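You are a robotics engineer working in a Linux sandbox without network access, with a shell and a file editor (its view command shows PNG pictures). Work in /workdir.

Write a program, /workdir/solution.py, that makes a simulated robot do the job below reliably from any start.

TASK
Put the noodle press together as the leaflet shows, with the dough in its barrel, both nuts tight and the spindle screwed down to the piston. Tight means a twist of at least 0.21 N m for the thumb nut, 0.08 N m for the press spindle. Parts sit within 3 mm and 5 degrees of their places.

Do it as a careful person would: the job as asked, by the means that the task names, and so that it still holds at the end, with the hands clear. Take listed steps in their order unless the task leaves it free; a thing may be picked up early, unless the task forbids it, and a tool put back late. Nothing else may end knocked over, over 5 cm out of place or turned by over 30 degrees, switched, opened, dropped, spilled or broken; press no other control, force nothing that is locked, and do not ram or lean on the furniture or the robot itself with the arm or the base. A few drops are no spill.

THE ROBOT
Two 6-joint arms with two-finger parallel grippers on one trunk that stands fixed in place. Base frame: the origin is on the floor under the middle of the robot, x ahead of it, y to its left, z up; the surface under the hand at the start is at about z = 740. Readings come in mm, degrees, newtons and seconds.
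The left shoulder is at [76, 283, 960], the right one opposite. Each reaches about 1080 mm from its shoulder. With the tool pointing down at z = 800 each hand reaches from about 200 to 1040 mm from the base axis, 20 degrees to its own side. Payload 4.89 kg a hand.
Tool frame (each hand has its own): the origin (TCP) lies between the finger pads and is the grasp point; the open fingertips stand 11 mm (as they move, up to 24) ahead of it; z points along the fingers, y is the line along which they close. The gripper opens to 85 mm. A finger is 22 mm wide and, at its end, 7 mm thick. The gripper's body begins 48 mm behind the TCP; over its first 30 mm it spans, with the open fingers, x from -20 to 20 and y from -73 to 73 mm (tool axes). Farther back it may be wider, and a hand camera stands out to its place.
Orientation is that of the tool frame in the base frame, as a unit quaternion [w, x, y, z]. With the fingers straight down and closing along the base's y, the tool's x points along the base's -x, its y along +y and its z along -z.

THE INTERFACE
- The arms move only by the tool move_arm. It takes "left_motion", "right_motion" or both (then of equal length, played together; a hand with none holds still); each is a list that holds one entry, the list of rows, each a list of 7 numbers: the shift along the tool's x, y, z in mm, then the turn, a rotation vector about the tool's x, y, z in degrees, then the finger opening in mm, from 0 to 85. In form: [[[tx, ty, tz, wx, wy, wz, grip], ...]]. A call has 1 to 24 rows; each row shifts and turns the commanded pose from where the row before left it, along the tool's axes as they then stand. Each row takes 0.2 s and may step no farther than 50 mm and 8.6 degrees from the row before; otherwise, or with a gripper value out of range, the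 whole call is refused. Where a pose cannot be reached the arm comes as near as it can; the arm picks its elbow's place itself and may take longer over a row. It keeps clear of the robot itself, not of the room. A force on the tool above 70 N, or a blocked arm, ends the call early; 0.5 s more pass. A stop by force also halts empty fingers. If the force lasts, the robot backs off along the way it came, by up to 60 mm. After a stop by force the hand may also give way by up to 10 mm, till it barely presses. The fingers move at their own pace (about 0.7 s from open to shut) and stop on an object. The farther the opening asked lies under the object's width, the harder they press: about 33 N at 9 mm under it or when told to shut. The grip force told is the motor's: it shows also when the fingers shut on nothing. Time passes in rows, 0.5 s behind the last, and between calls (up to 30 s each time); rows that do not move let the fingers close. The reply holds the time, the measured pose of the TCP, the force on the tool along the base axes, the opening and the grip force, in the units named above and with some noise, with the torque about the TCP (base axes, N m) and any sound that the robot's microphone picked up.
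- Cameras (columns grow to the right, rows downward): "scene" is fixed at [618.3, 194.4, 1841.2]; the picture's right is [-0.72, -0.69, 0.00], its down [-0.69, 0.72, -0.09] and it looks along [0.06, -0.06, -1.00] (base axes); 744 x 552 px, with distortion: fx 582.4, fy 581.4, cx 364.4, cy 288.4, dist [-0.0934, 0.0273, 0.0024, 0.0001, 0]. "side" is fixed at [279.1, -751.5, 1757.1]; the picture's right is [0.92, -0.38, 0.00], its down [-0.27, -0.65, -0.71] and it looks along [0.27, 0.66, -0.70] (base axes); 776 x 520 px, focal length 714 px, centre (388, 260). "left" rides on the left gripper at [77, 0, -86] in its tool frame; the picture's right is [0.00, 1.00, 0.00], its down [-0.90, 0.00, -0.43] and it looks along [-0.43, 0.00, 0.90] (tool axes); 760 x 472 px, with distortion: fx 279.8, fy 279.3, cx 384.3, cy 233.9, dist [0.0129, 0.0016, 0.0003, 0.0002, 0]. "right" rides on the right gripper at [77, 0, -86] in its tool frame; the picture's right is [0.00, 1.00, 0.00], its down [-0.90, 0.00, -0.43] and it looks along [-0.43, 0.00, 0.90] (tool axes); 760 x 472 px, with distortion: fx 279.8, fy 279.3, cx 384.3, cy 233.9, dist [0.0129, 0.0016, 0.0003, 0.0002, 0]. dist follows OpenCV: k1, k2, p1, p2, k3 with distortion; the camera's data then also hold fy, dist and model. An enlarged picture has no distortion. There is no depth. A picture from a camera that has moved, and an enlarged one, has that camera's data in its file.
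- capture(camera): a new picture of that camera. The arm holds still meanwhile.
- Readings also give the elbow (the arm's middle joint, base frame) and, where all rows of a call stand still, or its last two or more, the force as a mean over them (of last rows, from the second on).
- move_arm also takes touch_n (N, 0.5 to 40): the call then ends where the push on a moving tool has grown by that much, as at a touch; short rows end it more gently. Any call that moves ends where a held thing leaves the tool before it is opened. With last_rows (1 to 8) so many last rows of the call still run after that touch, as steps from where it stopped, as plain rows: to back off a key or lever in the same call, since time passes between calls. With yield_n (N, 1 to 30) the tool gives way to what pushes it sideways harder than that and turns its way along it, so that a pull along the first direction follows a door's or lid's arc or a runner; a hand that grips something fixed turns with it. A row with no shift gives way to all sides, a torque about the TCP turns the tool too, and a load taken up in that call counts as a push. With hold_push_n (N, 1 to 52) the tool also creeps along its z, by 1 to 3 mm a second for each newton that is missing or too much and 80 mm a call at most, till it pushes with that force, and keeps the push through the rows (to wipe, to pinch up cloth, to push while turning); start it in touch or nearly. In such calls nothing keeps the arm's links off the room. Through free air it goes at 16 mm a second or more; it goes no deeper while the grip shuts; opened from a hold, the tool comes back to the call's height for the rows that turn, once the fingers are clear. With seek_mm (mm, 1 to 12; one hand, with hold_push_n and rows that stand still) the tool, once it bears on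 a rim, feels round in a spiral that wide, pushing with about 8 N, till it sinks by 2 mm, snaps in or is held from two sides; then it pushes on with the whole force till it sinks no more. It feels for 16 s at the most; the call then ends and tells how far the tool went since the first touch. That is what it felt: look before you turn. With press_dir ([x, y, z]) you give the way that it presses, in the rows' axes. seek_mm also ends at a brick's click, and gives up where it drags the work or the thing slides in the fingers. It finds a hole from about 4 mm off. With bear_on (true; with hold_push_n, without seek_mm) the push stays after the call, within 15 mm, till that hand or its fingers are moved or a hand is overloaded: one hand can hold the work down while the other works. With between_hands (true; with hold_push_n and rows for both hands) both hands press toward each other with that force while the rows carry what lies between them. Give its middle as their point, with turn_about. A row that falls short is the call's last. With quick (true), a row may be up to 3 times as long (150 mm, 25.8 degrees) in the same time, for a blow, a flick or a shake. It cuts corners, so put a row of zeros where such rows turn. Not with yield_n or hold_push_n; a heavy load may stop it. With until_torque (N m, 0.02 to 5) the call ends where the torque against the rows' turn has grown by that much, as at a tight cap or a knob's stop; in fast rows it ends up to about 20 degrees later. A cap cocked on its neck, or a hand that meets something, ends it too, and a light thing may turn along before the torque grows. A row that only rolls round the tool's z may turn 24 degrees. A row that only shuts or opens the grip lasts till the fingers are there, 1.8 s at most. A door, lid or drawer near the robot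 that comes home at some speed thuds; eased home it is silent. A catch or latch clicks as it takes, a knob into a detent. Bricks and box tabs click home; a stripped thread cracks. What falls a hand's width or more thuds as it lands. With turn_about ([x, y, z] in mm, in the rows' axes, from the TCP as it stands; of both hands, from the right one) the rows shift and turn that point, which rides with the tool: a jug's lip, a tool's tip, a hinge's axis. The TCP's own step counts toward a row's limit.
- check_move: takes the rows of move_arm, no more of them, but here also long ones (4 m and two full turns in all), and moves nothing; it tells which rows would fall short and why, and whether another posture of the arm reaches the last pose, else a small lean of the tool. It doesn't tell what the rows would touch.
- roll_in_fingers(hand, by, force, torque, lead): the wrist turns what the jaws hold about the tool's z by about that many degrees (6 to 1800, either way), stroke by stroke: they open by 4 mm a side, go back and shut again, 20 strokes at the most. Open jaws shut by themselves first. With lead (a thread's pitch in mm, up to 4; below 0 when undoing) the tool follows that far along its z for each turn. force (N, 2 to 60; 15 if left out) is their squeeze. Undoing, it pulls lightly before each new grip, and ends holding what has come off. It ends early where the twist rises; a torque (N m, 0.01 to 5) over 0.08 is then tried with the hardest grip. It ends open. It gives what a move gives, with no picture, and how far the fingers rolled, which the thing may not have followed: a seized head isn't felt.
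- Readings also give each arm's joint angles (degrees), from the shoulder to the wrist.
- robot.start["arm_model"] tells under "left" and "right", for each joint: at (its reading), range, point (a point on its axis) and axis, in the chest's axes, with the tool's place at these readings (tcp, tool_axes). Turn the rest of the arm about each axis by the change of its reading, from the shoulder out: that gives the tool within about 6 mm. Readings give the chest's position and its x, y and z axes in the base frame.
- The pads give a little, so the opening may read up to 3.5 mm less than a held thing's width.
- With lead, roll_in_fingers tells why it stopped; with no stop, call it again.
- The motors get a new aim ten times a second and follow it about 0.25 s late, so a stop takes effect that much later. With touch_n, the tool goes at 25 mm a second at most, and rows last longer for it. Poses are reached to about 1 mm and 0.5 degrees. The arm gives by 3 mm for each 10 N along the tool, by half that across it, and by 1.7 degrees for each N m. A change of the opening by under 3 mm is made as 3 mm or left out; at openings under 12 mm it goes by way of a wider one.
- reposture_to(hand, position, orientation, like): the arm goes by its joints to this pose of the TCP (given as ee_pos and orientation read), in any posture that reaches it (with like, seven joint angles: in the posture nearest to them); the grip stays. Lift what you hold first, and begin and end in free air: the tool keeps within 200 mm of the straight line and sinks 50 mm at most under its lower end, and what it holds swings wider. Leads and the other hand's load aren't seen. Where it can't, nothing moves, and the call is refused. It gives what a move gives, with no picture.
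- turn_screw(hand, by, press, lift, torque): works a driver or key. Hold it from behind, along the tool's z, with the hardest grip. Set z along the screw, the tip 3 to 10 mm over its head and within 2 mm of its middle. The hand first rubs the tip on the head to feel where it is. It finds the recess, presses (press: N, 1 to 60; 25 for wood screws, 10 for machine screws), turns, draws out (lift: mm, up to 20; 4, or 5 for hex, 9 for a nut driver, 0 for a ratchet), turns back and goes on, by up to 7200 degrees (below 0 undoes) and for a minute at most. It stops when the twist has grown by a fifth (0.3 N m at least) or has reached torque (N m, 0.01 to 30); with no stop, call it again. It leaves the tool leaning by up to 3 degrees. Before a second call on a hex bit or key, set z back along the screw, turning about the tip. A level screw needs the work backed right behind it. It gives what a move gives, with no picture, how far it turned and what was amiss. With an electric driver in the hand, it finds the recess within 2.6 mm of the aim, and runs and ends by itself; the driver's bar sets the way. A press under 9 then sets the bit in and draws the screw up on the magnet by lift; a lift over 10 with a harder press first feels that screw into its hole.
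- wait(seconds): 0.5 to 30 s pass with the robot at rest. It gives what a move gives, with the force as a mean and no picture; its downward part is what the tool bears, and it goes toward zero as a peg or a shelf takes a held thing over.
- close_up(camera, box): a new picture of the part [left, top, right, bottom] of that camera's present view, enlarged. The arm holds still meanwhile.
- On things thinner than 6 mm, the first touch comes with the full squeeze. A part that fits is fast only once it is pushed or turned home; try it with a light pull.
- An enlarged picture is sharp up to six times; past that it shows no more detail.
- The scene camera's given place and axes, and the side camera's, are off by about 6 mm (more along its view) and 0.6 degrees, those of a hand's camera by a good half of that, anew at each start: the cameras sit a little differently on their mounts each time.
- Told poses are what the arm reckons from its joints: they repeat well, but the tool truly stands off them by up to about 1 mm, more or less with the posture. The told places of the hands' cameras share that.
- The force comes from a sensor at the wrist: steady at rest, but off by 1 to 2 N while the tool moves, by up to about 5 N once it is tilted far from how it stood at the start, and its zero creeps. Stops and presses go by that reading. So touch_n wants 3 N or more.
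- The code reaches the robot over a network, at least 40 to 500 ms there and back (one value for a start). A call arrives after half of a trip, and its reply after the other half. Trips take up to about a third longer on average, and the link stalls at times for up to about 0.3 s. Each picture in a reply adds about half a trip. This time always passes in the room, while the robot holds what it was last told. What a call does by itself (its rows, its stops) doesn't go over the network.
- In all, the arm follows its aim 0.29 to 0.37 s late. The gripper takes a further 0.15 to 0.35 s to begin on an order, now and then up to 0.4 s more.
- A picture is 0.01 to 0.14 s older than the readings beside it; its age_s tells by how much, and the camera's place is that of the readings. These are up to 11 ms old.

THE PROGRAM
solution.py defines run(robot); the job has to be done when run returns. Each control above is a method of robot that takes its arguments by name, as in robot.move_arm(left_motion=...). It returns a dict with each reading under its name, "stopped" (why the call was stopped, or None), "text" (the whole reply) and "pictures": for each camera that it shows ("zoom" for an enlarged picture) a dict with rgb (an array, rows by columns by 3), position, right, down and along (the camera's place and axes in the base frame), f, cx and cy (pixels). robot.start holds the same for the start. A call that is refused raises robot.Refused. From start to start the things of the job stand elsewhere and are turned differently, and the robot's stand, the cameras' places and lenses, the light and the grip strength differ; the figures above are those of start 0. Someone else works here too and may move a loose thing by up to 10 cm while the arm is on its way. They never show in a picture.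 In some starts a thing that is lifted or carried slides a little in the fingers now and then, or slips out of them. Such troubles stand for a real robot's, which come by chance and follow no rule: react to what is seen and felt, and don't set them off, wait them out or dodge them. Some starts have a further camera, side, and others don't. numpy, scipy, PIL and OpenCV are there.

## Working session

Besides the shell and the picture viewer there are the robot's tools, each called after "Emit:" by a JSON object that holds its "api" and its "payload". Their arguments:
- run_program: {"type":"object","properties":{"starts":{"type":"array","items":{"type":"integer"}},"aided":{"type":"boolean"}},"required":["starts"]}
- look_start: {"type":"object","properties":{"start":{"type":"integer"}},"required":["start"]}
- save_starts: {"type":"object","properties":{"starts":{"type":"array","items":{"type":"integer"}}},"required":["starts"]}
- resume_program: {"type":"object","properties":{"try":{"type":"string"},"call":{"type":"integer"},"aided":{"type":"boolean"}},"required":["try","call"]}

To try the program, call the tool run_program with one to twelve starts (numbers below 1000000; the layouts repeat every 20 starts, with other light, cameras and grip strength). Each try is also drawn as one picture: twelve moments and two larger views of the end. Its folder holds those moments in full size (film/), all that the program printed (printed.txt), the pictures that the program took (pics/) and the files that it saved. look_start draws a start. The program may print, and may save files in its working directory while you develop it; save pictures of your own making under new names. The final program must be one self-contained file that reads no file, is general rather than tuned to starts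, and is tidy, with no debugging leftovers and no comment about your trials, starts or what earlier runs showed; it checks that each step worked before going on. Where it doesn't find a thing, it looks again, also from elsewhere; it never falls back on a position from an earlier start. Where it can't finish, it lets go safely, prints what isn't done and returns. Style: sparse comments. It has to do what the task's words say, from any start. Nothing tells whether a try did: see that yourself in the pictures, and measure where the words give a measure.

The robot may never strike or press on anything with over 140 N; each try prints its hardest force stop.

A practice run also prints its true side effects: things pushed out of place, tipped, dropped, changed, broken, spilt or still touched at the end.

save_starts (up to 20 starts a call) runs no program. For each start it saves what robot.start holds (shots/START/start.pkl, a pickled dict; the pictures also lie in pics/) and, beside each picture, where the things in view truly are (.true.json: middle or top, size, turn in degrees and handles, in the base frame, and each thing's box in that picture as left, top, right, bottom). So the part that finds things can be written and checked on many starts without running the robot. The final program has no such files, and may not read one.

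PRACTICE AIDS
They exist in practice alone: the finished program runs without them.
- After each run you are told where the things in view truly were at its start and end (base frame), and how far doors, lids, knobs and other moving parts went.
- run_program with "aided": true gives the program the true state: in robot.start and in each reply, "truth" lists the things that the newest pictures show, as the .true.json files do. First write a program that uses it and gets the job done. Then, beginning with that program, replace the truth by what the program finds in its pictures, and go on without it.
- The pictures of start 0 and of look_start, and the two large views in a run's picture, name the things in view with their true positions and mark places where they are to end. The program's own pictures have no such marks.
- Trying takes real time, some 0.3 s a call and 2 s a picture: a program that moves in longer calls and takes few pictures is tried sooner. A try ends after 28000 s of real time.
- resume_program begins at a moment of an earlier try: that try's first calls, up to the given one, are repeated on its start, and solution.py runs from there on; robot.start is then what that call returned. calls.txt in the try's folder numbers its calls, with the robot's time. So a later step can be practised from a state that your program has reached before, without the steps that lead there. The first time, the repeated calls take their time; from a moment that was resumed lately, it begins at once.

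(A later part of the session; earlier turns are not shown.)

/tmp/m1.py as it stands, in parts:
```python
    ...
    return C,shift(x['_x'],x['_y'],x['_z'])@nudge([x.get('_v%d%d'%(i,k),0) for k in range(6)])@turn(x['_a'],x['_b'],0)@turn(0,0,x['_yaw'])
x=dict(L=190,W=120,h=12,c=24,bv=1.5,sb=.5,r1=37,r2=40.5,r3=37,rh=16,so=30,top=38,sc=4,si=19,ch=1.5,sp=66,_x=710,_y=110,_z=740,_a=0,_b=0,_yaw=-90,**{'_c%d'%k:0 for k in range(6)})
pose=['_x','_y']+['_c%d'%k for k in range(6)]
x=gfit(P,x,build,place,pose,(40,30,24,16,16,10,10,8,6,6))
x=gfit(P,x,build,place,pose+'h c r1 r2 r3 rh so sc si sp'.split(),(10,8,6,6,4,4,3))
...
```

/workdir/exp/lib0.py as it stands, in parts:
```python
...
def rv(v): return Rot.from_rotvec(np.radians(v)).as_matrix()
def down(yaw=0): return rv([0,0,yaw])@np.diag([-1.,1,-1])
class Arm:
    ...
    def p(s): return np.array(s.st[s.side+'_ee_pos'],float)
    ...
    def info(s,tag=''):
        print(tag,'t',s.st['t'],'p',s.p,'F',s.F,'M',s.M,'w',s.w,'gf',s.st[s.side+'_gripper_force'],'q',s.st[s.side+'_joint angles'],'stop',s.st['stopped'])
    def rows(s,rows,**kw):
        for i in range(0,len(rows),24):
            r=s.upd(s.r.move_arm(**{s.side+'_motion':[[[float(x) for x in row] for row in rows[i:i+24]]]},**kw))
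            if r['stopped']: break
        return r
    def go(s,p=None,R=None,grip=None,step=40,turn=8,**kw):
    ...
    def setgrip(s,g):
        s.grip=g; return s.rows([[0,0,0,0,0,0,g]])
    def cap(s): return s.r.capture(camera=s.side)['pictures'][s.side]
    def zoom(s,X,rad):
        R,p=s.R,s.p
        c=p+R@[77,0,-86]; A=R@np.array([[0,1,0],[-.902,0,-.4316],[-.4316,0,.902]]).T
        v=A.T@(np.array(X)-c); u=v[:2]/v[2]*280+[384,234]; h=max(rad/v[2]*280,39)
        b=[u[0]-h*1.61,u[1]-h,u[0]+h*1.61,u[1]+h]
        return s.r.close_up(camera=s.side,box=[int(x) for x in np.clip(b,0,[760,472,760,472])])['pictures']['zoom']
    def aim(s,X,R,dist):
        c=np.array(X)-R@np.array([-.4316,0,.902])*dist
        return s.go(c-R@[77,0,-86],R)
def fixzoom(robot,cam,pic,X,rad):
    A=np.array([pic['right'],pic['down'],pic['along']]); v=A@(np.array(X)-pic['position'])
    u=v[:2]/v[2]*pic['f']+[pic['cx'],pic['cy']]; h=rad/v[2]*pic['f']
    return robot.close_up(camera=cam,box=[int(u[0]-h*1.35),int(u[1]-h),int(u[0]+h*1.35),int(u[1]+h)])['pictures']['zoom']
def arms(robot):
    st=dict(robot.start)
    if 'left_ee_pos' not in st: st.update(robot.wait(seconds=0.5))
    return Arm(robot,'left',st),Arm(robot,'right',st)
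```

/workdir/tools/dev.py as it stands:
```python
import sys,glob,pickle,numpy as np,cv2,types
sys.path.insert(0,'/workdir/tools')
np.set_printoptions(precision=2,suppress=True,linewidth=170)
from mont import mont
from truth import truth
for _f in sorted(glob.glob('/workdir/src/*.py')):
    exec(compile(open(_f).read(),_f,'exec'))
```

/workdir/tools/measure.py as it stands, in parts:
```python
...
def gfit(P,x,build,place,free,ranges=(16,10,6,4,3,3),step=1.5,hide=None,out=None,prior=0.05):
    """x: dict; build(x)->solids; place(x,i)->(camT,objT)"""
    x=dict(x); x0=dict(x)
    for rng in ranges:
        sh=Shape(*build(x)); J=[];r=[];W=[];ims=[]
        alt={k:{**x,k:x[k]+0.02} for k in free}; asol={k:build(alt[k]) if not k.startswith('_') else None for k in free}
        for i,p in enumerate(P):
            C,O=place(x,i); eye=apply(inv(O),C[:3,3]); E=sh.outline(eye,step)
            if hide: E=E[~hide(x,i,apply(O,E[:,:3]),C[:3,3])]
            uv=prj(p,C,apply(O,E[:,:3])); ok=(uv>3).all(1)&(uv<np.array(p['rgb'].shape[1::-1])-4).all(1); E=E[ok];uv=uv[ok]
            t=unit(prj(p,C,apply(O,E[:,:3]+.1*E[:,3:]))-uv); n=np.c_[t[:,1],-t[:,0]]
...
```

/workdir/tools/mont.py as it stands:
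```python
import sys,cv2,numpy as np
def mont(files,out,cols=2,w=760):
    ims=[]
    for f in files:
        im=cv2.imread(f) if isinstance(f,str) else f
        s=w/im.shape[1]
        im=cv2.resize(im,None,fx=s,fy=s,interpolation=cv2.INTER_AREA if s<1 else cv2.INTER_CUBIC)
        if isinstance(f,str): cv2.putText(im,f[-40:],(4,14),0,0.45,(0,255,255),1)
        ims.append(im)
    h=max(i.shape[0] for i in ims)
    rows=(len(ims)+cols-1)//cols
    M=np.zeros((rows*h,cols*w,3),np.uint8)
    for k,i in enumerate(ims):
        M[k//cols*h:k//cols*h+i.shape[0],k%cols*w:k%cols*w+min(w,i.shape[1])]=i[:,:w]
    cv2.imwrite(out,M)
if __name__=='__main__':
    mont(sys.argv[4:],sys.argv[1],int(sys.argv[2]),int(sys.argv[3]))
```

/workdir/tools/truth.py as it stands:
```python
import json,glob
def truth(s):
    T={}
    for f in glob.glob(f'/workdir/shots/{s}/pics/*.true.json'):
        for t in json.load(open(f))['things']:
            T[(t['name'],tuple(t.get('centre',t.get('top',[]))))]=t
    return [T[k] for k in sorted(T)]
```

View /workdir/view/a.png

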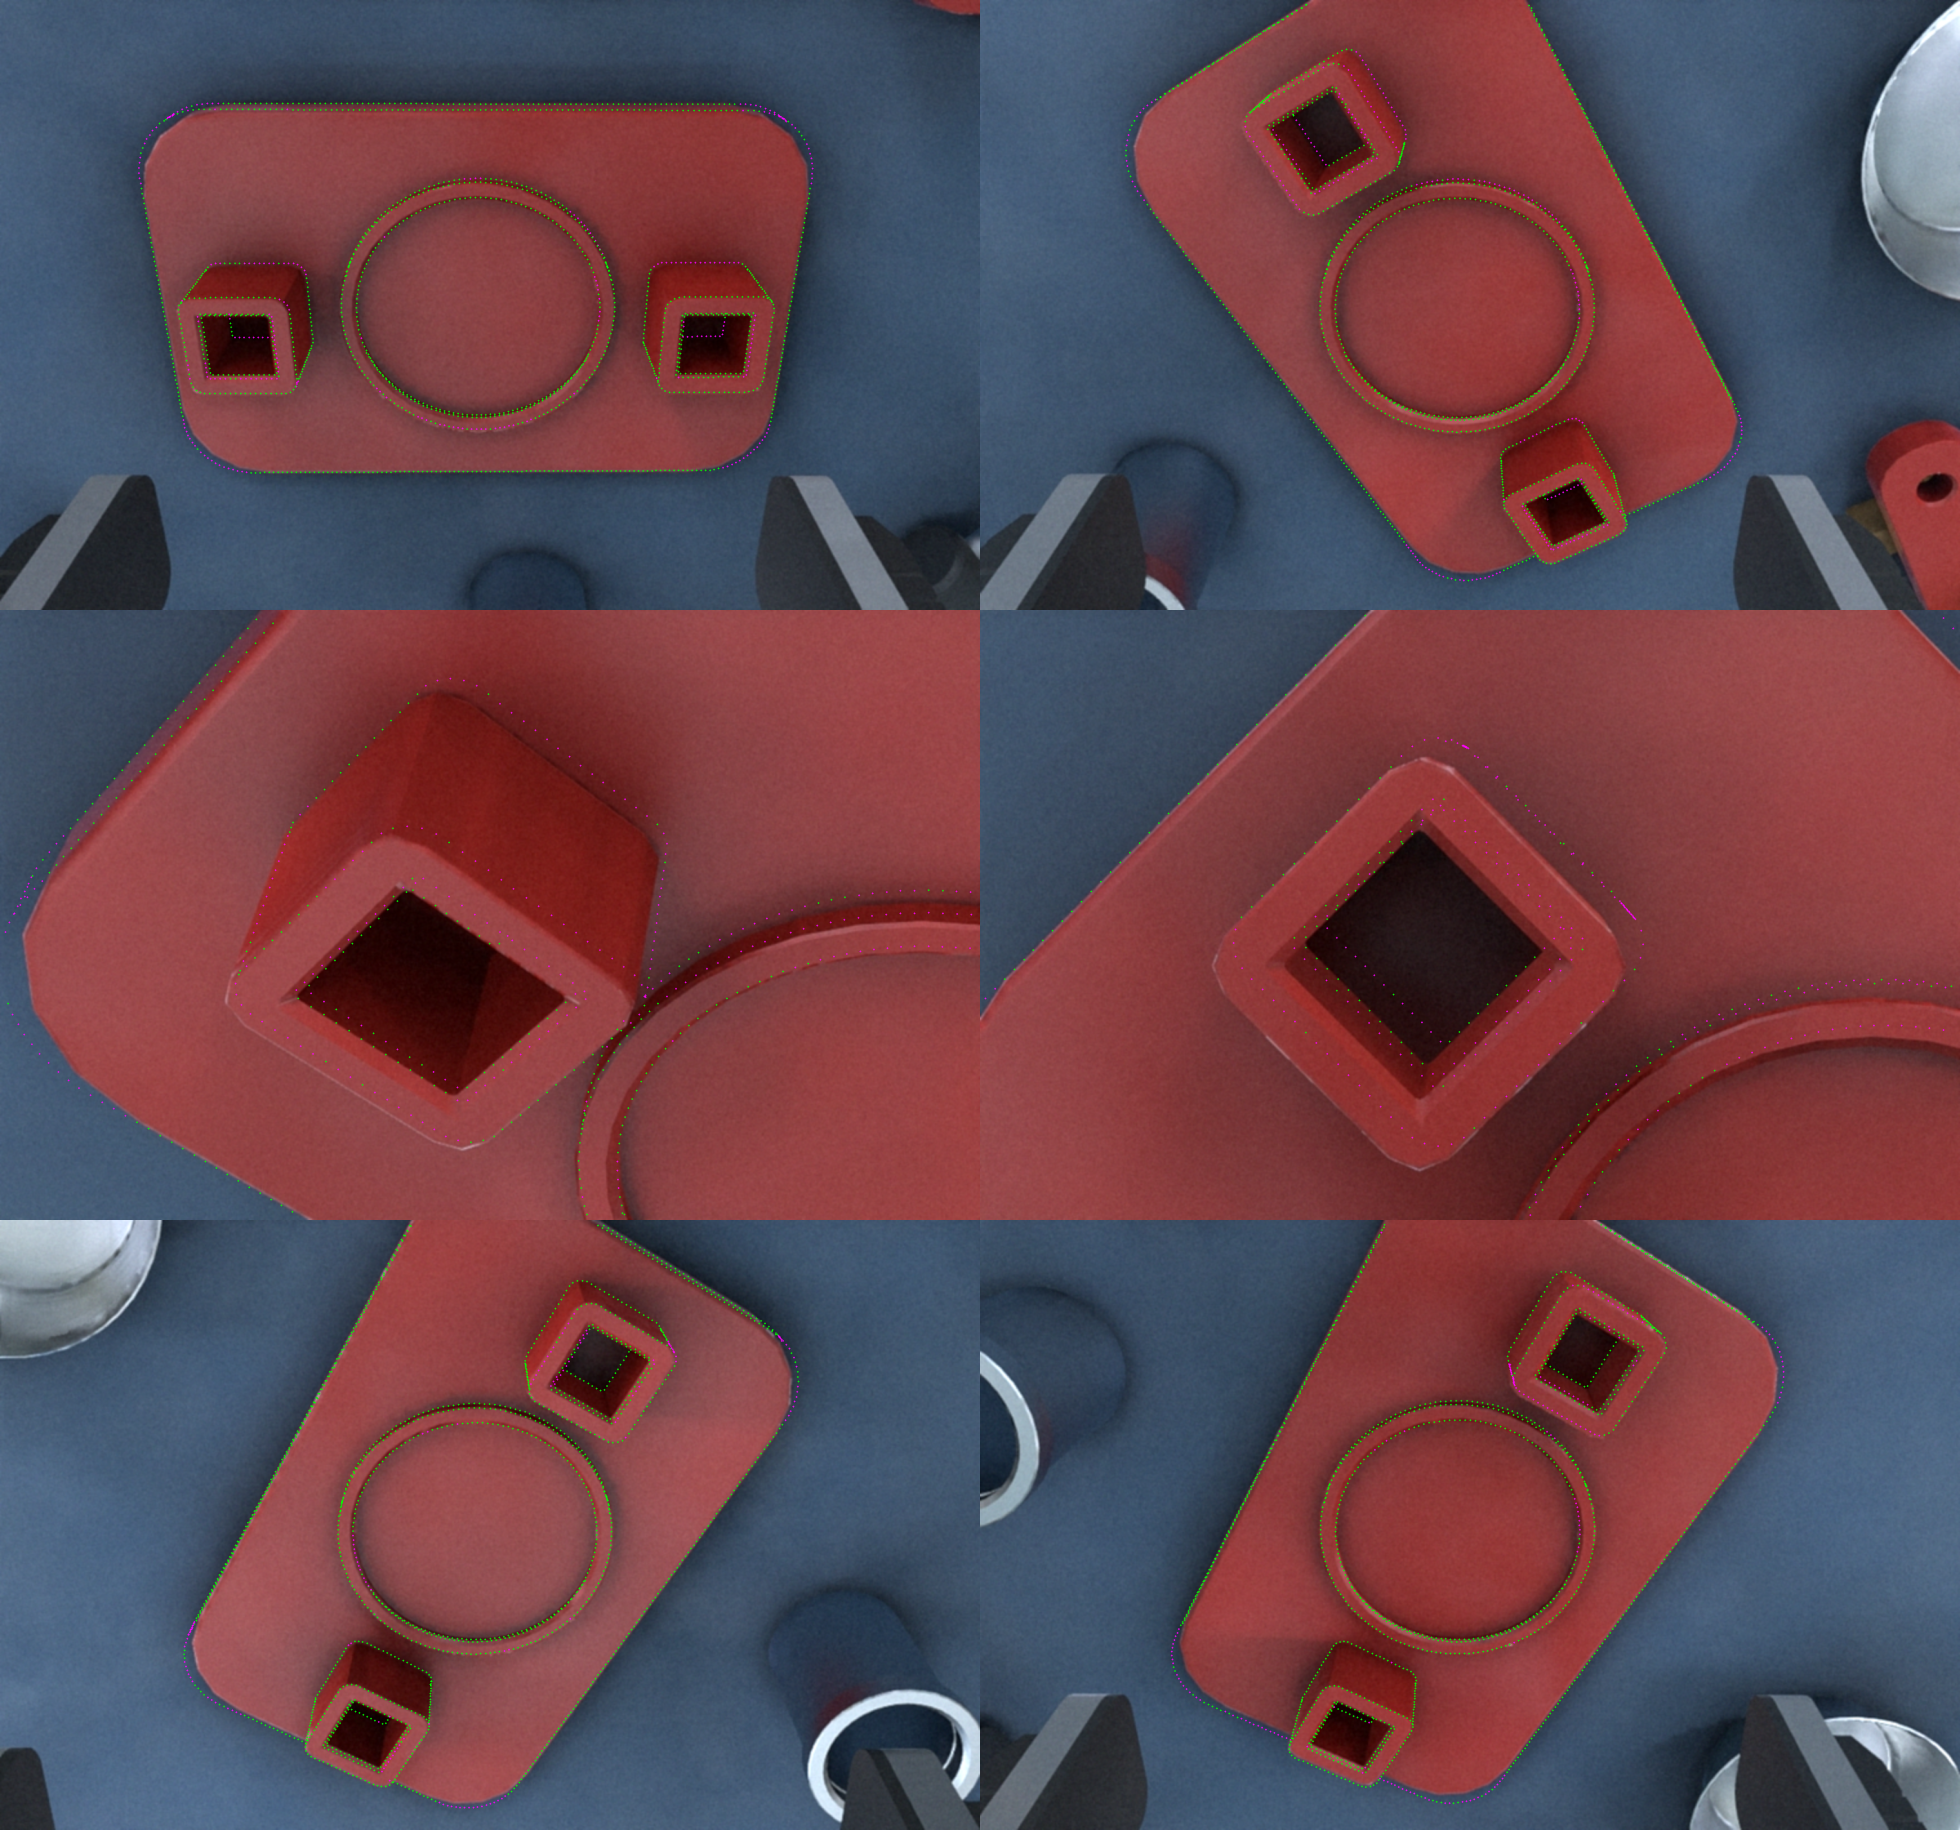

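```bash
cd /workdir; sed -i 's/    x=dict(x); x0=dict(x)/    x={**{k:0 for k in free},**x}; x0=dict(x)/' tools/measure.py; sed -i "s/h=12,c=24/h=14,c=26/; s/rh=16/rh=17/; s/^pose=/x.update(_c0=3.5,_c1=-2.3,_c2=1,_c3=.36,_c4=.32)\npose=/; s/(40,30,24,16,16,10,10,8,6,6)/(16,10,8,6)/" /tmp/m1.py; python3 /tmp/m1.py | sed "s/'//g"
python3 - <<'E'
import sys; sys.path.insert(0,'tools')
from truth import truth
for t in truth(18): print(t['name'],t['centre'],t['yaw'])
E
cat >> exp/lib0.py <<'E'
out=[]
def keep(tag,a,pic):
    pic=dict(pic); pic.update(tag=tag,side=a.side,p=a.p,R=a.R,st={k:v for k,v in a.st.items() if k not in('pictures','truth','text','arm_model')}); out.append(pic)
    pickle.dump(out,open('pics.pkl','wb'))
def extra(r):
    return ' | '.join(l for l in r['text'].split('\n') if not l.startswith(('left_','right_','chest','t:')))
def truth(robot,names):
    r=robot.capture(camera='side')
    print('TRUTH',[(t['name'],t['centre'],t['yaw'],t['tilt'],t['foot_top_z']) for t in r['truth'] if any(n in t['name'] for n in names)])
def lower(a,dz,touch=8,step=2):
    d=a.R.T@[0,0,-1.]; n=int(np.ceil(dz/step))
    r=a.rows([[*(d*dz/n),0,0,0,a.grip]]*n,touch_n=touch); a.info('lower'); print(extra(r)[150:])
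def put(a,p,R,**kw):
    a.go(p,R,**kw)
    if np.linalg.norm(a.p-p)>0.6: a.go(p,R)
E
cat exp/lib0.py - > solution.py <<'E'
def run(robot):
    L,Rr=arms(robot)
    T={}
    for t in robot.start['truth']: T.setdefault(t['name'],[]).append(t)
    C=lambda n,i=0: np.array(T[n][i]['centre'])
    foot=np.array([610,60,740.])
    show=np.array([560,200,1060.])
    Rr.go([560,-250,1100],down(90)); Rv=down(90)@rv([0,-64.4,0]); Rr.aim(show+[0,0,-30],Rv,330); Rr.info('view')
    for yaw,d in ((0,250),(-90,250),(-160,330),(60,200)):
        L.aim(foot+[0,0,20],down(yaw),d); keep('foot',L,L.zoom(foot+[0,0,20],95))
    c=C('steel dish')
    L.aim(c,down(-90),250); keep('dish',L,L.zoom(c,60))
    L.aim(c,down(0),250); keep('dish',L,L.zoom(c,60))
    R=rv([-22,0,0])@down(0); o=np.array([0,42.5,22])-R[:,2]*14
    c[2]=740
    L.go(c+o-R[:,2]*50,R,24); put(L,c+o,R); L.setgrip(0); L.info('dish'); keep('dish shut',L,L.zoom(c+[0,0,15],55))
    L.go(L.p+[0,0,150],R); L.go(show+o+[0,0,-45],R); keep('dish held',L,L.zoom(show+[0,0,-30],55)); keep('dish side',Rr,Rr.zoom(show+[0,0,-30],40))
    truth(robot,['dish'])
    put(L,foot+o+[0,0,24],R); keep('dish over',L,L.zoom(foot+[0,0,30],60)); lower(L,14,4,1); L.setgrip(24); L.go(L.p-R[:,2]*60,R)
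    L.go([620,250,1080],down(0)); truth(robot,['dish'])
    for i,sy in ((1,-66),(0,66)):
        c=C('column',i); yaw=T['column'][i]['yaw']+90
        L.aim([c[0],c[1],860],down(yaw-50),300); keep('col',L,L.zoom([c[0],c[1],870],70))
        L.go([c[0],c[1],1000],down(yaw),40);keep('col above',L,L.zoom([c[0],c[1],880],60))
        put(L,[c[0],c[1],922],down(yaw)); L.setgrip(0); L.info('col'); keep('col shut',L,L.zoom([c[0],c[1],860],50))
        L.go([c[0],c[1],970],down(yaw),step=5); L.info('col up'); L.go([c[0],c[1],1140],down(yaw))
        if i==1:
            L.go(show+[0,0,110],down(90)); keep('col side',Rr,Rr.zoom(show+[0,0,-30],45))
            L.go(show+[0,0,-30],down(90)); keep('col side',Rr,Rr.zoom(show+[0,0,-20],45))
        L.go([foot[0],foot[1]+sy,1140],down(0))
        put(L,[foot[0],foot[1]+sy,778+174+8],down(0)); keep('col over',L,L.zoom([foot[0],foot[1]+sy,810],50))
        lower(L,44,8); truth(robot,['column']); L.setgrip(40); L.go(L.p+[0,0,100],down(0))
    truth(robot,['column'])
    L.aim(foot+[0,0,150],down(0),260); keep('cols',L,L.zoom(foot+[0,0,150],90))
E
```

```text
rms [1.03 1.13 1.52 1.39 1.01 1.01 0.93]
{_x: 710.06, _y: 110.06, _c0: 3.68, _c1: -2.62, _c2: 1.16, _c3: 0.33, _c4: 0.29, _c5: -0.03}
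rms [0.66 0.65 0.88 0.92 0.61 0.61 0.61]
{_x: 710.08, _y: 110.03, _c0: 3.83, _c1: -2.9, _c2: 0.97, _c3: 0.26, _c4: 0.26, _c5: -0.07, h: 14.33, c: 26.12, r1: 37.3, r2: 40.77, r3: 37.29, rh: 17.47, so: 30.24, sc: 4.83, si: 18.15, sp: 65.95}
rms [0.67 0.58 0.77 0.74 0.62 0.56 0.58]
{_v00: 0.07, _v01: -0.08, _v02: -0.07, _v10: 0.14, _v11: -0.0, _v12: 0.12, _v20: 0.41, _v21: 0.14, _v22: -0.33, _v30: -0.12, _v31: 0.03, _v32: -0.53, _v40: -0.03, _v41: 0.06, _v42: 0.15, _v50: 0.1, _v51: -0.01, _v52: -0.02, _v60: -0.16, _v61: -0.08, _v62: 0.05, h: 14.22, c: 25.98, r1: 37.45, r2: 40.81, r3: 37.25, rh: 17.45, so: 30.22, sc: 4.74, si: 18.22, sp: 65.94}
rms [0.56 0.54 0.78 0.55 0.53 0.48 0.52]
{_v00: 0.2, _v01: -0.08, _v02: -0.81, _v03: 0.16, _v04: -0.11, _v05: 0.07, _v10: 0.45, _v11: 0.29, _v12: -0.6, _v13: 0.17, _v14: -0.02, _v15: 0.11, _v20: 0.69, _v21: 0.53, _v22: -0.43, _v23: 0.4, _v24: 0.15, _v25: -0.06, _v30: -0.19, _v31: 0.13, _v32: -0.41, _v33: 0.1, _v34: -0.02, _v35: 0.04, _v40: 0.03, _v41: -0.12, _v42: -0.56, _v43: 0.1, _v44: -0.09, _v45: 0.04, _v50: 0.15, _v51: -0.03, _v52: -0.35, _v53: -0.3, _v54: -0.09, _v55: 0.07, _v60: -0.25, _v61: -0.08, _v62: -0.39, _v63: -0.12, _v64: 0.19, _v65: -0.06, h: 13.74, c: 25.81, r1: 37.9, r2: 40.8, r3: 37.33, rh: 17.79, so: 29.97, sc: 4.41, si: 18.5, sp: 66.06, bv: 0.55, sb: 0.03, ch: 1.15}
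barrel [736.0, 14.0, 771.0] 68.0
brass die [739.0, 118.0, 750.0] -6.0
bridge bar [579.0, 297.0, 767.0] -103.0
column [721.0, 401.0, 847.0] -78.0
column [732.0, 347.0, 847.0] -78.0
cradle plate [489.0, 318.0, 760.0] -103.0
dough roll [488.0, -229.0, 769.0] -97.0
piston [428.0, -24.0, 758.0] 5.0
plate rest [531.0, 309.0, 748.0] -103.0
press spindle [721.0, 476.0, 754.0] -172.0
saucer [488.0, -229.0, 746.0] -97.0
spacer tube [629.0, -185.0, 787.0] -78.0
spacer tube [662.0, -258.0, 787.0] -85.0
steel dish [447.0, 65.0, 755.0] -9.0
thumb nut [425.0, -388.0, 748.0] -35.0
thumb nut [576.0, -290.0, 748.0] 176.0
```

Emit:
{"api": "run_program", "payload": {"starts": [18], "aided": true}}

```text
start 18: the program ran to its end; ended at 118 s after 75 calls; force stops 2, the hardest at 104 N; side effects: none; picture: runs/006_start18/film.png
truly, at the start (base frame, mm): steel dish middle [447.0, 65.0, 755.0], turned -9.0 degrees; column middle [721.0, 401.0, 847.0], turned -78.0 degrees; spacer tube middle [629.0, -185.0, 787.0], turned -78.0 degrees; column middle [732.0, 347.0, 847.0], turned -78.0 degrees; spacer tube middle [662.0, -258.0, 787.0], turned -85.0 degrees; cradle plate middle [489.0, 318.0, 760.0], turned -103.0 degrees; bridge bar middle [579.0, 297.0, 767.0], turned -103.0 degrees; brass die middle [739.0, 118.0, 750.0], turned -6.0 degrees; barrel middle [736.0, 14.0, 771.0], turned 68.0 degrees; dough roll middle [488.0, -229.0, 769.0], turned -97.0 degrees; piston middle [428.0, -24.0, 758.0], turned 5.0 degrees; thumb nut middle [576.0, -290.0, 748.0], turned 176.0 degrees; thumb nut middle [425.0, -388.0, 748.0], turned -35.0 degrees; press spindle middle [721.0, 476.0, 754.0], turned -172.0 degrees; plate rest middle [531.0, 309.0,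 748.0], turned -103.0 degrees; saucer middle [488.0, -229.0, 746.0], turned -97.0 degrees
truly, at the end (base frame, mm): steel dish middle [612.0, 66.0, 771.0], turned 37.0 degrees; column middle [610.0, 126.0, 853.0], turned -89.0 degrees; spacer tube middle [629.0, -185.0, 787.0], turned -78.0 degrees; column middle [486.0, 59.0, 749.0], turned -169.0 degrees; spacer tube middle [662.0, -258.0, 787.0], turned -85.0 degrees; cradle plate middle [489.0, 318.0, 760.0], turned -103.0 degrees; bridge bar middle [579.0, 297.0, 767.0], turned -103.0 degrees; brass die middle [739.0, 118.0, 750.0], turned -6.0 degrees; barrel middle [736.0, 14.0, 771.0], turned 68.0 degrees; dough roll middle [488.0, -229.0, 769.0], turned -97.0 degrees; piston middle [428.0, -24.0, 758.0], turned 5.0 degrees; thumb nut middle [576.0, -290.0, 748.0], turned 176.0 degrees; thumb nut middle [425.0, -388.0, 748.0], turned -35.0 degrees; press spindle middle [721.0, 476.0, 754.0], turned -172.0 degrees; press foot middle [610.0, 60.0, 759.0], turned -90.0 degrees; saucer middle [488.0, -229.0, 746.0], turned -97.0 degrees
 [447.3 112.3 776.2] F [ 0.9 -1.3 -0.4] M [-0.18  0.1  -0.11] w 5.1 gf 29.4 q [11.7, 23.0, 0.0, 133.4, 161.1, 68.4, 12.2] stop None
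TRUTH [('steel dish', [560.0, 202.0, 1028.0], -9.0, 2, [1011.0, 1044.0])]
lower t 45.1 p [609.7 108.  799.2] F [ 1.5 -1.2 -0.7] M [ 0.12  0.18 -0.11] w 5.1 gf 29.4 q [8.8, 32.3, 0.0, 108.1, 144.0, 68.3, 9.5] stop stopped in row 4 (left hand): the force on the tool changed by as much as was asked; the commanded pose now lies on the row's line, as far along as the tool got
 the commanded pose now lies on the row's line, as far along as the tool got
TRUTH [('steel dish', [609.0, 60.0, 769.0], -8.0, 0, [754.0, 783.0])]
col t 60.5 p [732.7 347.1 921.6] F [ 0.1 -0.9 -0.6] M [0.13 0.02 0.  ] w 9.9 gf 31.5 q [-5.1, 29.3, 0.0, 85.9, 115.3, 90.3, 6.6] stop None
col up t 64.0 p [731.6 347.1 969.5] F [-0.4  0.3 -2.6] M [-0.03 -0.06  0.  ] w 9.9 gf 31.8 q [-5.3, 26.7, 0.0, 82.3, 109.0, 89.8, 6.4] stop None
lower t 81.0 p [ 612.6   -8.1 1016. ] F [ 2.7  2.4 -2.1] M [0.01 0.08 0.01] w 9.9 gf 31.9 q [26.0, 27.6, 0.0, 74.2, 102.7, 88.0, 25.7] stop stopped in row 8 (left hand): the force on the tool changed by as much as was asked (hand on the other arm); the commanded pose now lies on the row's line, as far along as the tool got
he tool changed by as much as was asked (hand on the other arm); the commanded pose now lies on the row's line, as far along as the tool got
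TRUTH [('column', [721.0, 401.0, 847.0], -78.0, 0, [748.0, 946.0]), ('column', [613.0, -12.0, 941.0], -89.0, 3, [842.0, 1041.0])]
col t 96.0 p [720.8 400.9 922.4] F [1.  0.3 0. ] M [-0.07  0.14  0.01] w 9.9 gf 32.3 q [-10.1, 27.4, 0.0, 88.9, 116.3, 89.9, 1.5] stop None
col up t 99.4 p [720.4 401.2 969.6] F [-0.6  0.4 -3.1] M [-0.06 -0.07  0.  ] w 9.9 gf 31.5 q [-10.0, 24.8, 0.0, 85.3, 110.2, 90.2, 2.0] stop None
lower t 112.2 p [610.  126.1 928.2] F [ 0.9  0.9 -2.3] M [-0.14 -0.04  0.02] w 9.9 gf 31.6 q [15.8, 22.5, 0.0, 95.2, 117.6, 90.2, 15.9] stop stopped in row 19 (left hand): the force on the tool changed by as much as was asked; the commanded pose now lies on the row's line, as far along as the tool got
the tool changed by as much as was asked; the commanded pose now lies on the row's line, as far along as the tool got
TRUTH [('column', [610.0, 126.0, 853.0], -89.0, 0, [754.0, 952.0]), ('column', [486.0, 59.0, 749.0], -169.0, 90, [740.0, 758.0])]
TRUTH [('column', [610.0, 126.0, 853.0], -89.0, 0, [754.0, 952.0]), ('column', [486.0, 59.0, 749.0], -169.0, 90, [740.0, 758.0])]
```

```bash
cd /workdir
cat > tools/show.py <<'E'
import pickle,sys,cv2,numpy as np
from mont import mont
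P=pickle.load(open(sys.argv[1]+'/pics.pkl','rb'))
def im(i):
    a=cv2.cvtColor(P[i]['rgb'],cv2.COLOR_RGB2BGR).copy(); cv2.putText(a,f"{i} {P[i]['tag']} f={P[i]['f']}",(4,16),0,0.6,(0,255,255),1); return a
if len(sys.argv)==2: print([(i,p['tag']) for i,p in enumerate(P)])
else: mont([im(int(i)) for i in (sys.argv[4:] or range(len(P)))],'/workdir/view/a.png',int(sys.argv[2]),int(sys.argv[3]))
E
python3 tools/show.py runs/006_start18; python3 tools/show.py runs/006_start18 3 660 4 6 8 10 11 12 13 14 19; cat runs/006_start18/calls.txt | sed -n 25,50p | tr '\n' ';'
```

```text
[(0, 'foot'), (1, 'foot'), (2, 'foot'), (3, 'foot'), (4, 'dish'), (5, 'dish'), (6, 'dish shut'), (7, 'dish held'), (8, 'dish side'), (9, 'dish over'), (10, 'col'), (11, 'col above'), (12, 'col shut'), (13, 'col side'), (14, 'col side'), (15, 'col over'), (16, 'col'), (17, 'col above'), (18, 'col shut'), (19, 'col over'), (20, 'cols')]
25 41.9 s move_arm;26 43.1 s move_arm;27 43.4 s close_up;28 45.1 s move_arm;29 46.7 s move_arm;30 48.0 s move_arm;31 50.4 s move_arm;32 50.8 s capture;33 52.9 s move_arm;34 53.1 s close_up;35 55.7 s move_arm;36 56.0 s close_up;37 57.6 s move_arm;38 58.7 s move_arm;39 60.5 s move_arm;40 60.8 s close_up;41 64.0 s move_arm;42 65.9 s move_arm;43 68.9 s move_arm;44 69.2 s close_up;45 71.1 s move_arm;46 71.4 s close_up;47 74.9 s move_arm;48 76.8 s move_arm;49 78.2 s move_arm;50 78.5 s close_up;
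```

View /workdir/view/a.png

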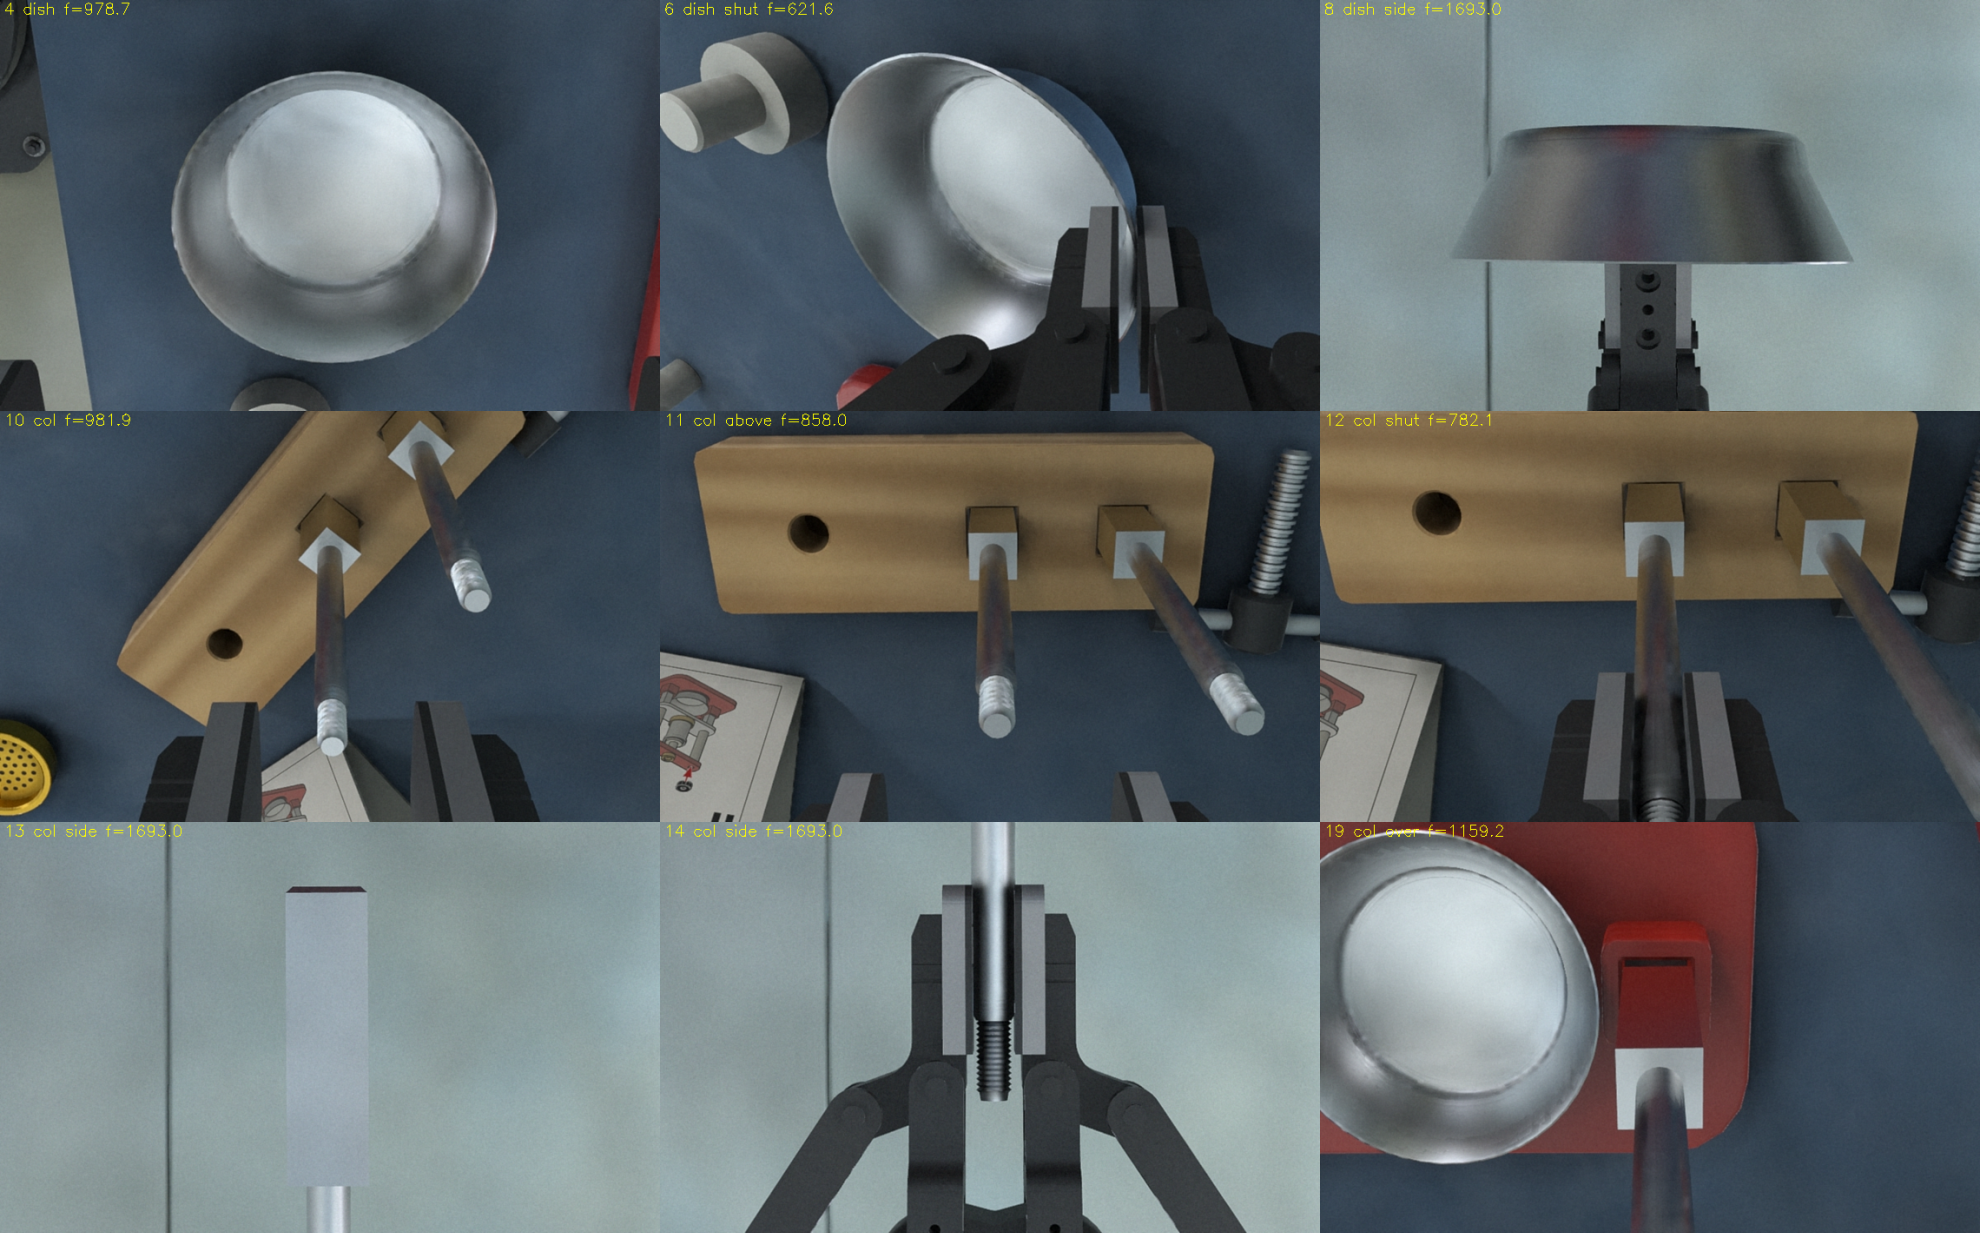

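```bash
cd /workdir
cat exp/lib0.py - > solution.py <<'E'
def run(robot):
    L,Rr=arms(robot)
    foot=np.array([610,60,740.])
    Rr.go(Rr.p+[0,-200,0]); Rr.go([450,-380,1080],down(0))
    for c,sy in ((None,-66),([721,401],66)):
        yaw=12
        if c:
            L.go([c[0],c[1],1000],down(yaw),40)
            put(L,[c[0],c[1],922],down(yaw)); L.setgrip(0)
            L.go([c[0],c[1],970],down(yaw),step=8)
        L.go([foot[0],foot[1]+sy,1000],down(0))
        put(L,[foot[0],foot[1]+sy,778+174+8],down(0)); keep('col over',L,L.zoom([foot[0],foot[1]+sy,810],50))
        lower(L,44,8); L.setgrip(40); L.go(L.p+[0,0,100],down(0))
    truth(robot,['column'])
    c=np.array([721,476,754.])
    L.go([721,560,1100],down(0),85); L.aim(c,down(-100)@rv([0,15,0]),330); keep('spindle',L,L.zoom(c,70))
    L.aim(c,down(-20),380); keep('spindle',L,L.zoom(c,70))
    for yaw in(0,-60):
        L.go([600,150,1050],down(yaw)); L.aim(foot+[0,0,150],down(yaw),260); keep('cols',L,L.zoom(foot+[0,0,150],90))
    c=np.array([489,318,756.]); yaw=-103
    for y in (-100,-10): L.aim([530,309,760],down(y),280); keep('plate',L,L.zoom([530,309,760],95))
    o=np.array([0,23.5,22]); g=c+rv([0,0,yaw])@o
    L.go(g+[0,0,60],down(yaw),24); put(L,g,down(yaw)); L.setgrip(0); L.info('plate'); keep('plate shut',L,L.zoom(c,85))
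    L.go(g+[0,0,230],down(yaw)); L.info('up'); keep('plate held',L,L.cap()); truth(robot,['cradle'])
    g=foot+rv([0,0,-90])@o
    L.go(g+[0,0,240],down(-90)); put(L,g+[0,0,218],down(-90)); keep('plate over',L,L.zoom(foot+[0,0,220],85)); truth(robot,['cradle'])
    lower(L,36,8); truth(robot,['cradle'])
    if L.p[2]<950: 
        lower(L,110,8,5); truth(robot,['cradle'])
        fixzoom(robot,'side',robot.capture(camera='side')['pictures']['side'],foot+[0,0,160],130)
E
```

```text
(no output)
```

Emit:
{"api": "resume_program", "payload": {"try": "006_start18", "call": 45, "aided": true}}

```text
start 18: the program ran to its end; ended at 168 s after 53 calls; force stops 0; side effects: np cradle is still touched; picture: runs/007_start18/film.png
truly, at the start (base frame, mm): steel dish middle [447.0, 65.0, 755.0], turned -9.0 degrees; column middle [721.0, 401.0, 847.0], turned -78.0 degrees; spacer tube middle [629.0, -185.0, 787.0], turned -78.0 degrees; column middle [732.0, 347.0, 847.0], turned -78.0 degrees; spacer tube middle [662.0, -258.0, 787.0], turned -85.0 degrees; cradle plate middle [489.0, 318.0, 760.0], turned -103.0 degrees; bridge bar middle [579.0, 297.0, 767.0], turned -103.0 degrees; brass die middle [739.0, 118.0, 750.0], turned -6.0 degrees; barrel middle [736.0, 14.0, 771.0], turned 68.0 degrees; dough roll middle [488.0, -229.0, 769.0], turned -97.0 degrees; piston middle [428.0, -24.0, 758.0], turned 5.0 degrees; thumb nut middle [576.0, -290.0, 748.0], turned 176.0 degrees; thumb nut middle [425.0, -388.0, 748.0], turned -35.0 degrees; press spindle middle [721.0, 476.0, 754.0], turned -172.0 degrees; plate rest middle [531.0, 309.0, 748.0], turned -103.0 degrees; saucer middle [488.0, -229.0, 746.0], turned -97.0 degrees
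truly, at the end (base frame, mm): steel dish middle [609.0, 60.0, 769.0], turned -8.0 degrees; column middle [610.0, 126.0, 853.0], turned -90.0 degrees; spacer tube middle [629.0, -185.0, 787.0], turned -78.0 degrees; column middle [611.0, -6.0, 853.0], turned -90.0 degrees; spacer tube middle [662.0, -258.0, 787.0], turned -85.0 degrees; cradle plate middle [611.0, 60.0, 824.0], turned -90.0 degrees; bridge bar middle [580.0, 297.0, 767.0], turned -103.0 degrees; brass die middle [739.0, 118.0, 750.0], turned -6.0 degrees; barrel middle [736.0, 14.0, 771.0], turned 68.0 degrees; dough roll middle [488.0, -229.0, 769.0], turned -97.0 degrees; piston middle [428.0, -24.0, 758.0], turned 5.0 degrees; thumb nut middle [576.0, -290.0, 748.0], turned 176.0 degrees; thumb nut middle [425.0, -388.0, 748.0], turned -35.0 degrees; press spindle middle [721.0, 476.0, 754.0], turned -172.0 degrees; press foot middle [610.0, 60.0, 759.0], turned -90.0 degrees; plate rest middle [531.0, 309.0, 748.0], turned -103.0 degrees
lower t 86.9 p [609.8  -5.8 927.7] F [ 0.5  0.5 -2.2] M [0.04 0.08 0.02] w 9.9 gf 31.2 q [26.6, 31.3, 0.0, 81.8, 113.3, 90.0, 26.7] stop stopped in row 20 (left hand): the force on the tool changed by as much as was asked; the commanded pose now lies on the row's line, as far along as the tool got
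; the commanded pose now lies on the row's line, as far along as the tool got
lower t 109.1 p [610.1 126.  927.3] F [ 0.1  0.4 -2.7] M [ 0.08 -0.04  0.03] w 9.9 gf 32.1 q [15.7, 22.4, 0.0, 95.5, 118.1, 90.0, 15.5] stop stopped in row 20 (left hand): the force on the tool changed by as much as was asked; the commanded pose now lies on the row's line, as far along as the tool got
; the commanded pose now lies on the row's line, as far along as the tool got
TRUTH [('column', [610.0, 126.0, 853.0], -90.0, 0, [754.0, 952.0]), ('column', [610.0, -6.0, 853.0], -90.0, 0, [754.0, 952.0])]
plate t 148.0 p [512.2 312.5 778.5] F [-0.5 -0.3 -1. ] M [0.   0.01 0.04] w 10.5 gf 32.0 q [-3.4, 20.3, 0.0, 129.4, 149.6, 90.0, -106.0] stop None
up t 150.6 p [ 510.9  313.1 1007.4] F [-0.4  0.5 -1.9] M [-0.08 -0.09  0.01] w 10.5 gf 31.9 q [-3.5, -3.3, 0.0, 113.5, 110.2, 89.9, -106.7] stop None
TRUTH [('cradle plate', [489.0, 318.0, 990.0], -103.0, 0, [986.0, 994.0])]
TRUTH [('cradle plate', [611.0, 61.0, 962.0], -90.0, 0, [958.0, 966.0])]
lower t 160.8 p [633.7  60.4 944.2] F [-0.9  1.3 -0.5] M [-0.19 -0.12  0.02] w 10.5 gf 31.7 q [20.7, 28.2, 0.0, 84.1, 112.4, 90.2, -69.3] stop None

TRUTH [('cradle plate', [611.0, 61.0, 926.0], -90.0, 0, [922.0, 930.0])]
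lower t 166.7 p [633.8  60.1 841.9] F [-0.4  0.1  0.5] M [-0.03  0.03  0.  ] w 10.5 gf 32.1 q [20.7, 34.8, 0.0, 90.3, 125.2, 90.1, -69.3] stop stopped in row 22 (left hand): the force on the tool changed by as much as was asked; the commanded pose now lies on the row's line, as far along as the tool got
; the commanded pose now lies on the row's line, as far along as the tool got
TRUTH [('cradle plate', [611.0, 60.0, 824.0], -90.0, 1, [820.0, 829.0])]
```

```bash
cd /workdir; python3 tools/show.py runs/007_start18; python3 tools/show.py runs/007_start18 3 660 2 3 4 6 8 10; tail -2 runs/007_start18/calls.txt
```

```text
[(0, 'col over'), (1, 'col over'), (2, 'spindle'), (3, 'spindle'), (4, 'cols'), (5, 'cols'), (6, 'plate'), (7, 'plate'), (8, 'plate shut'), (9, 'plate held'), (10, 'plate over')]
97 167.5 s capture
98 167.9 s close_up
```

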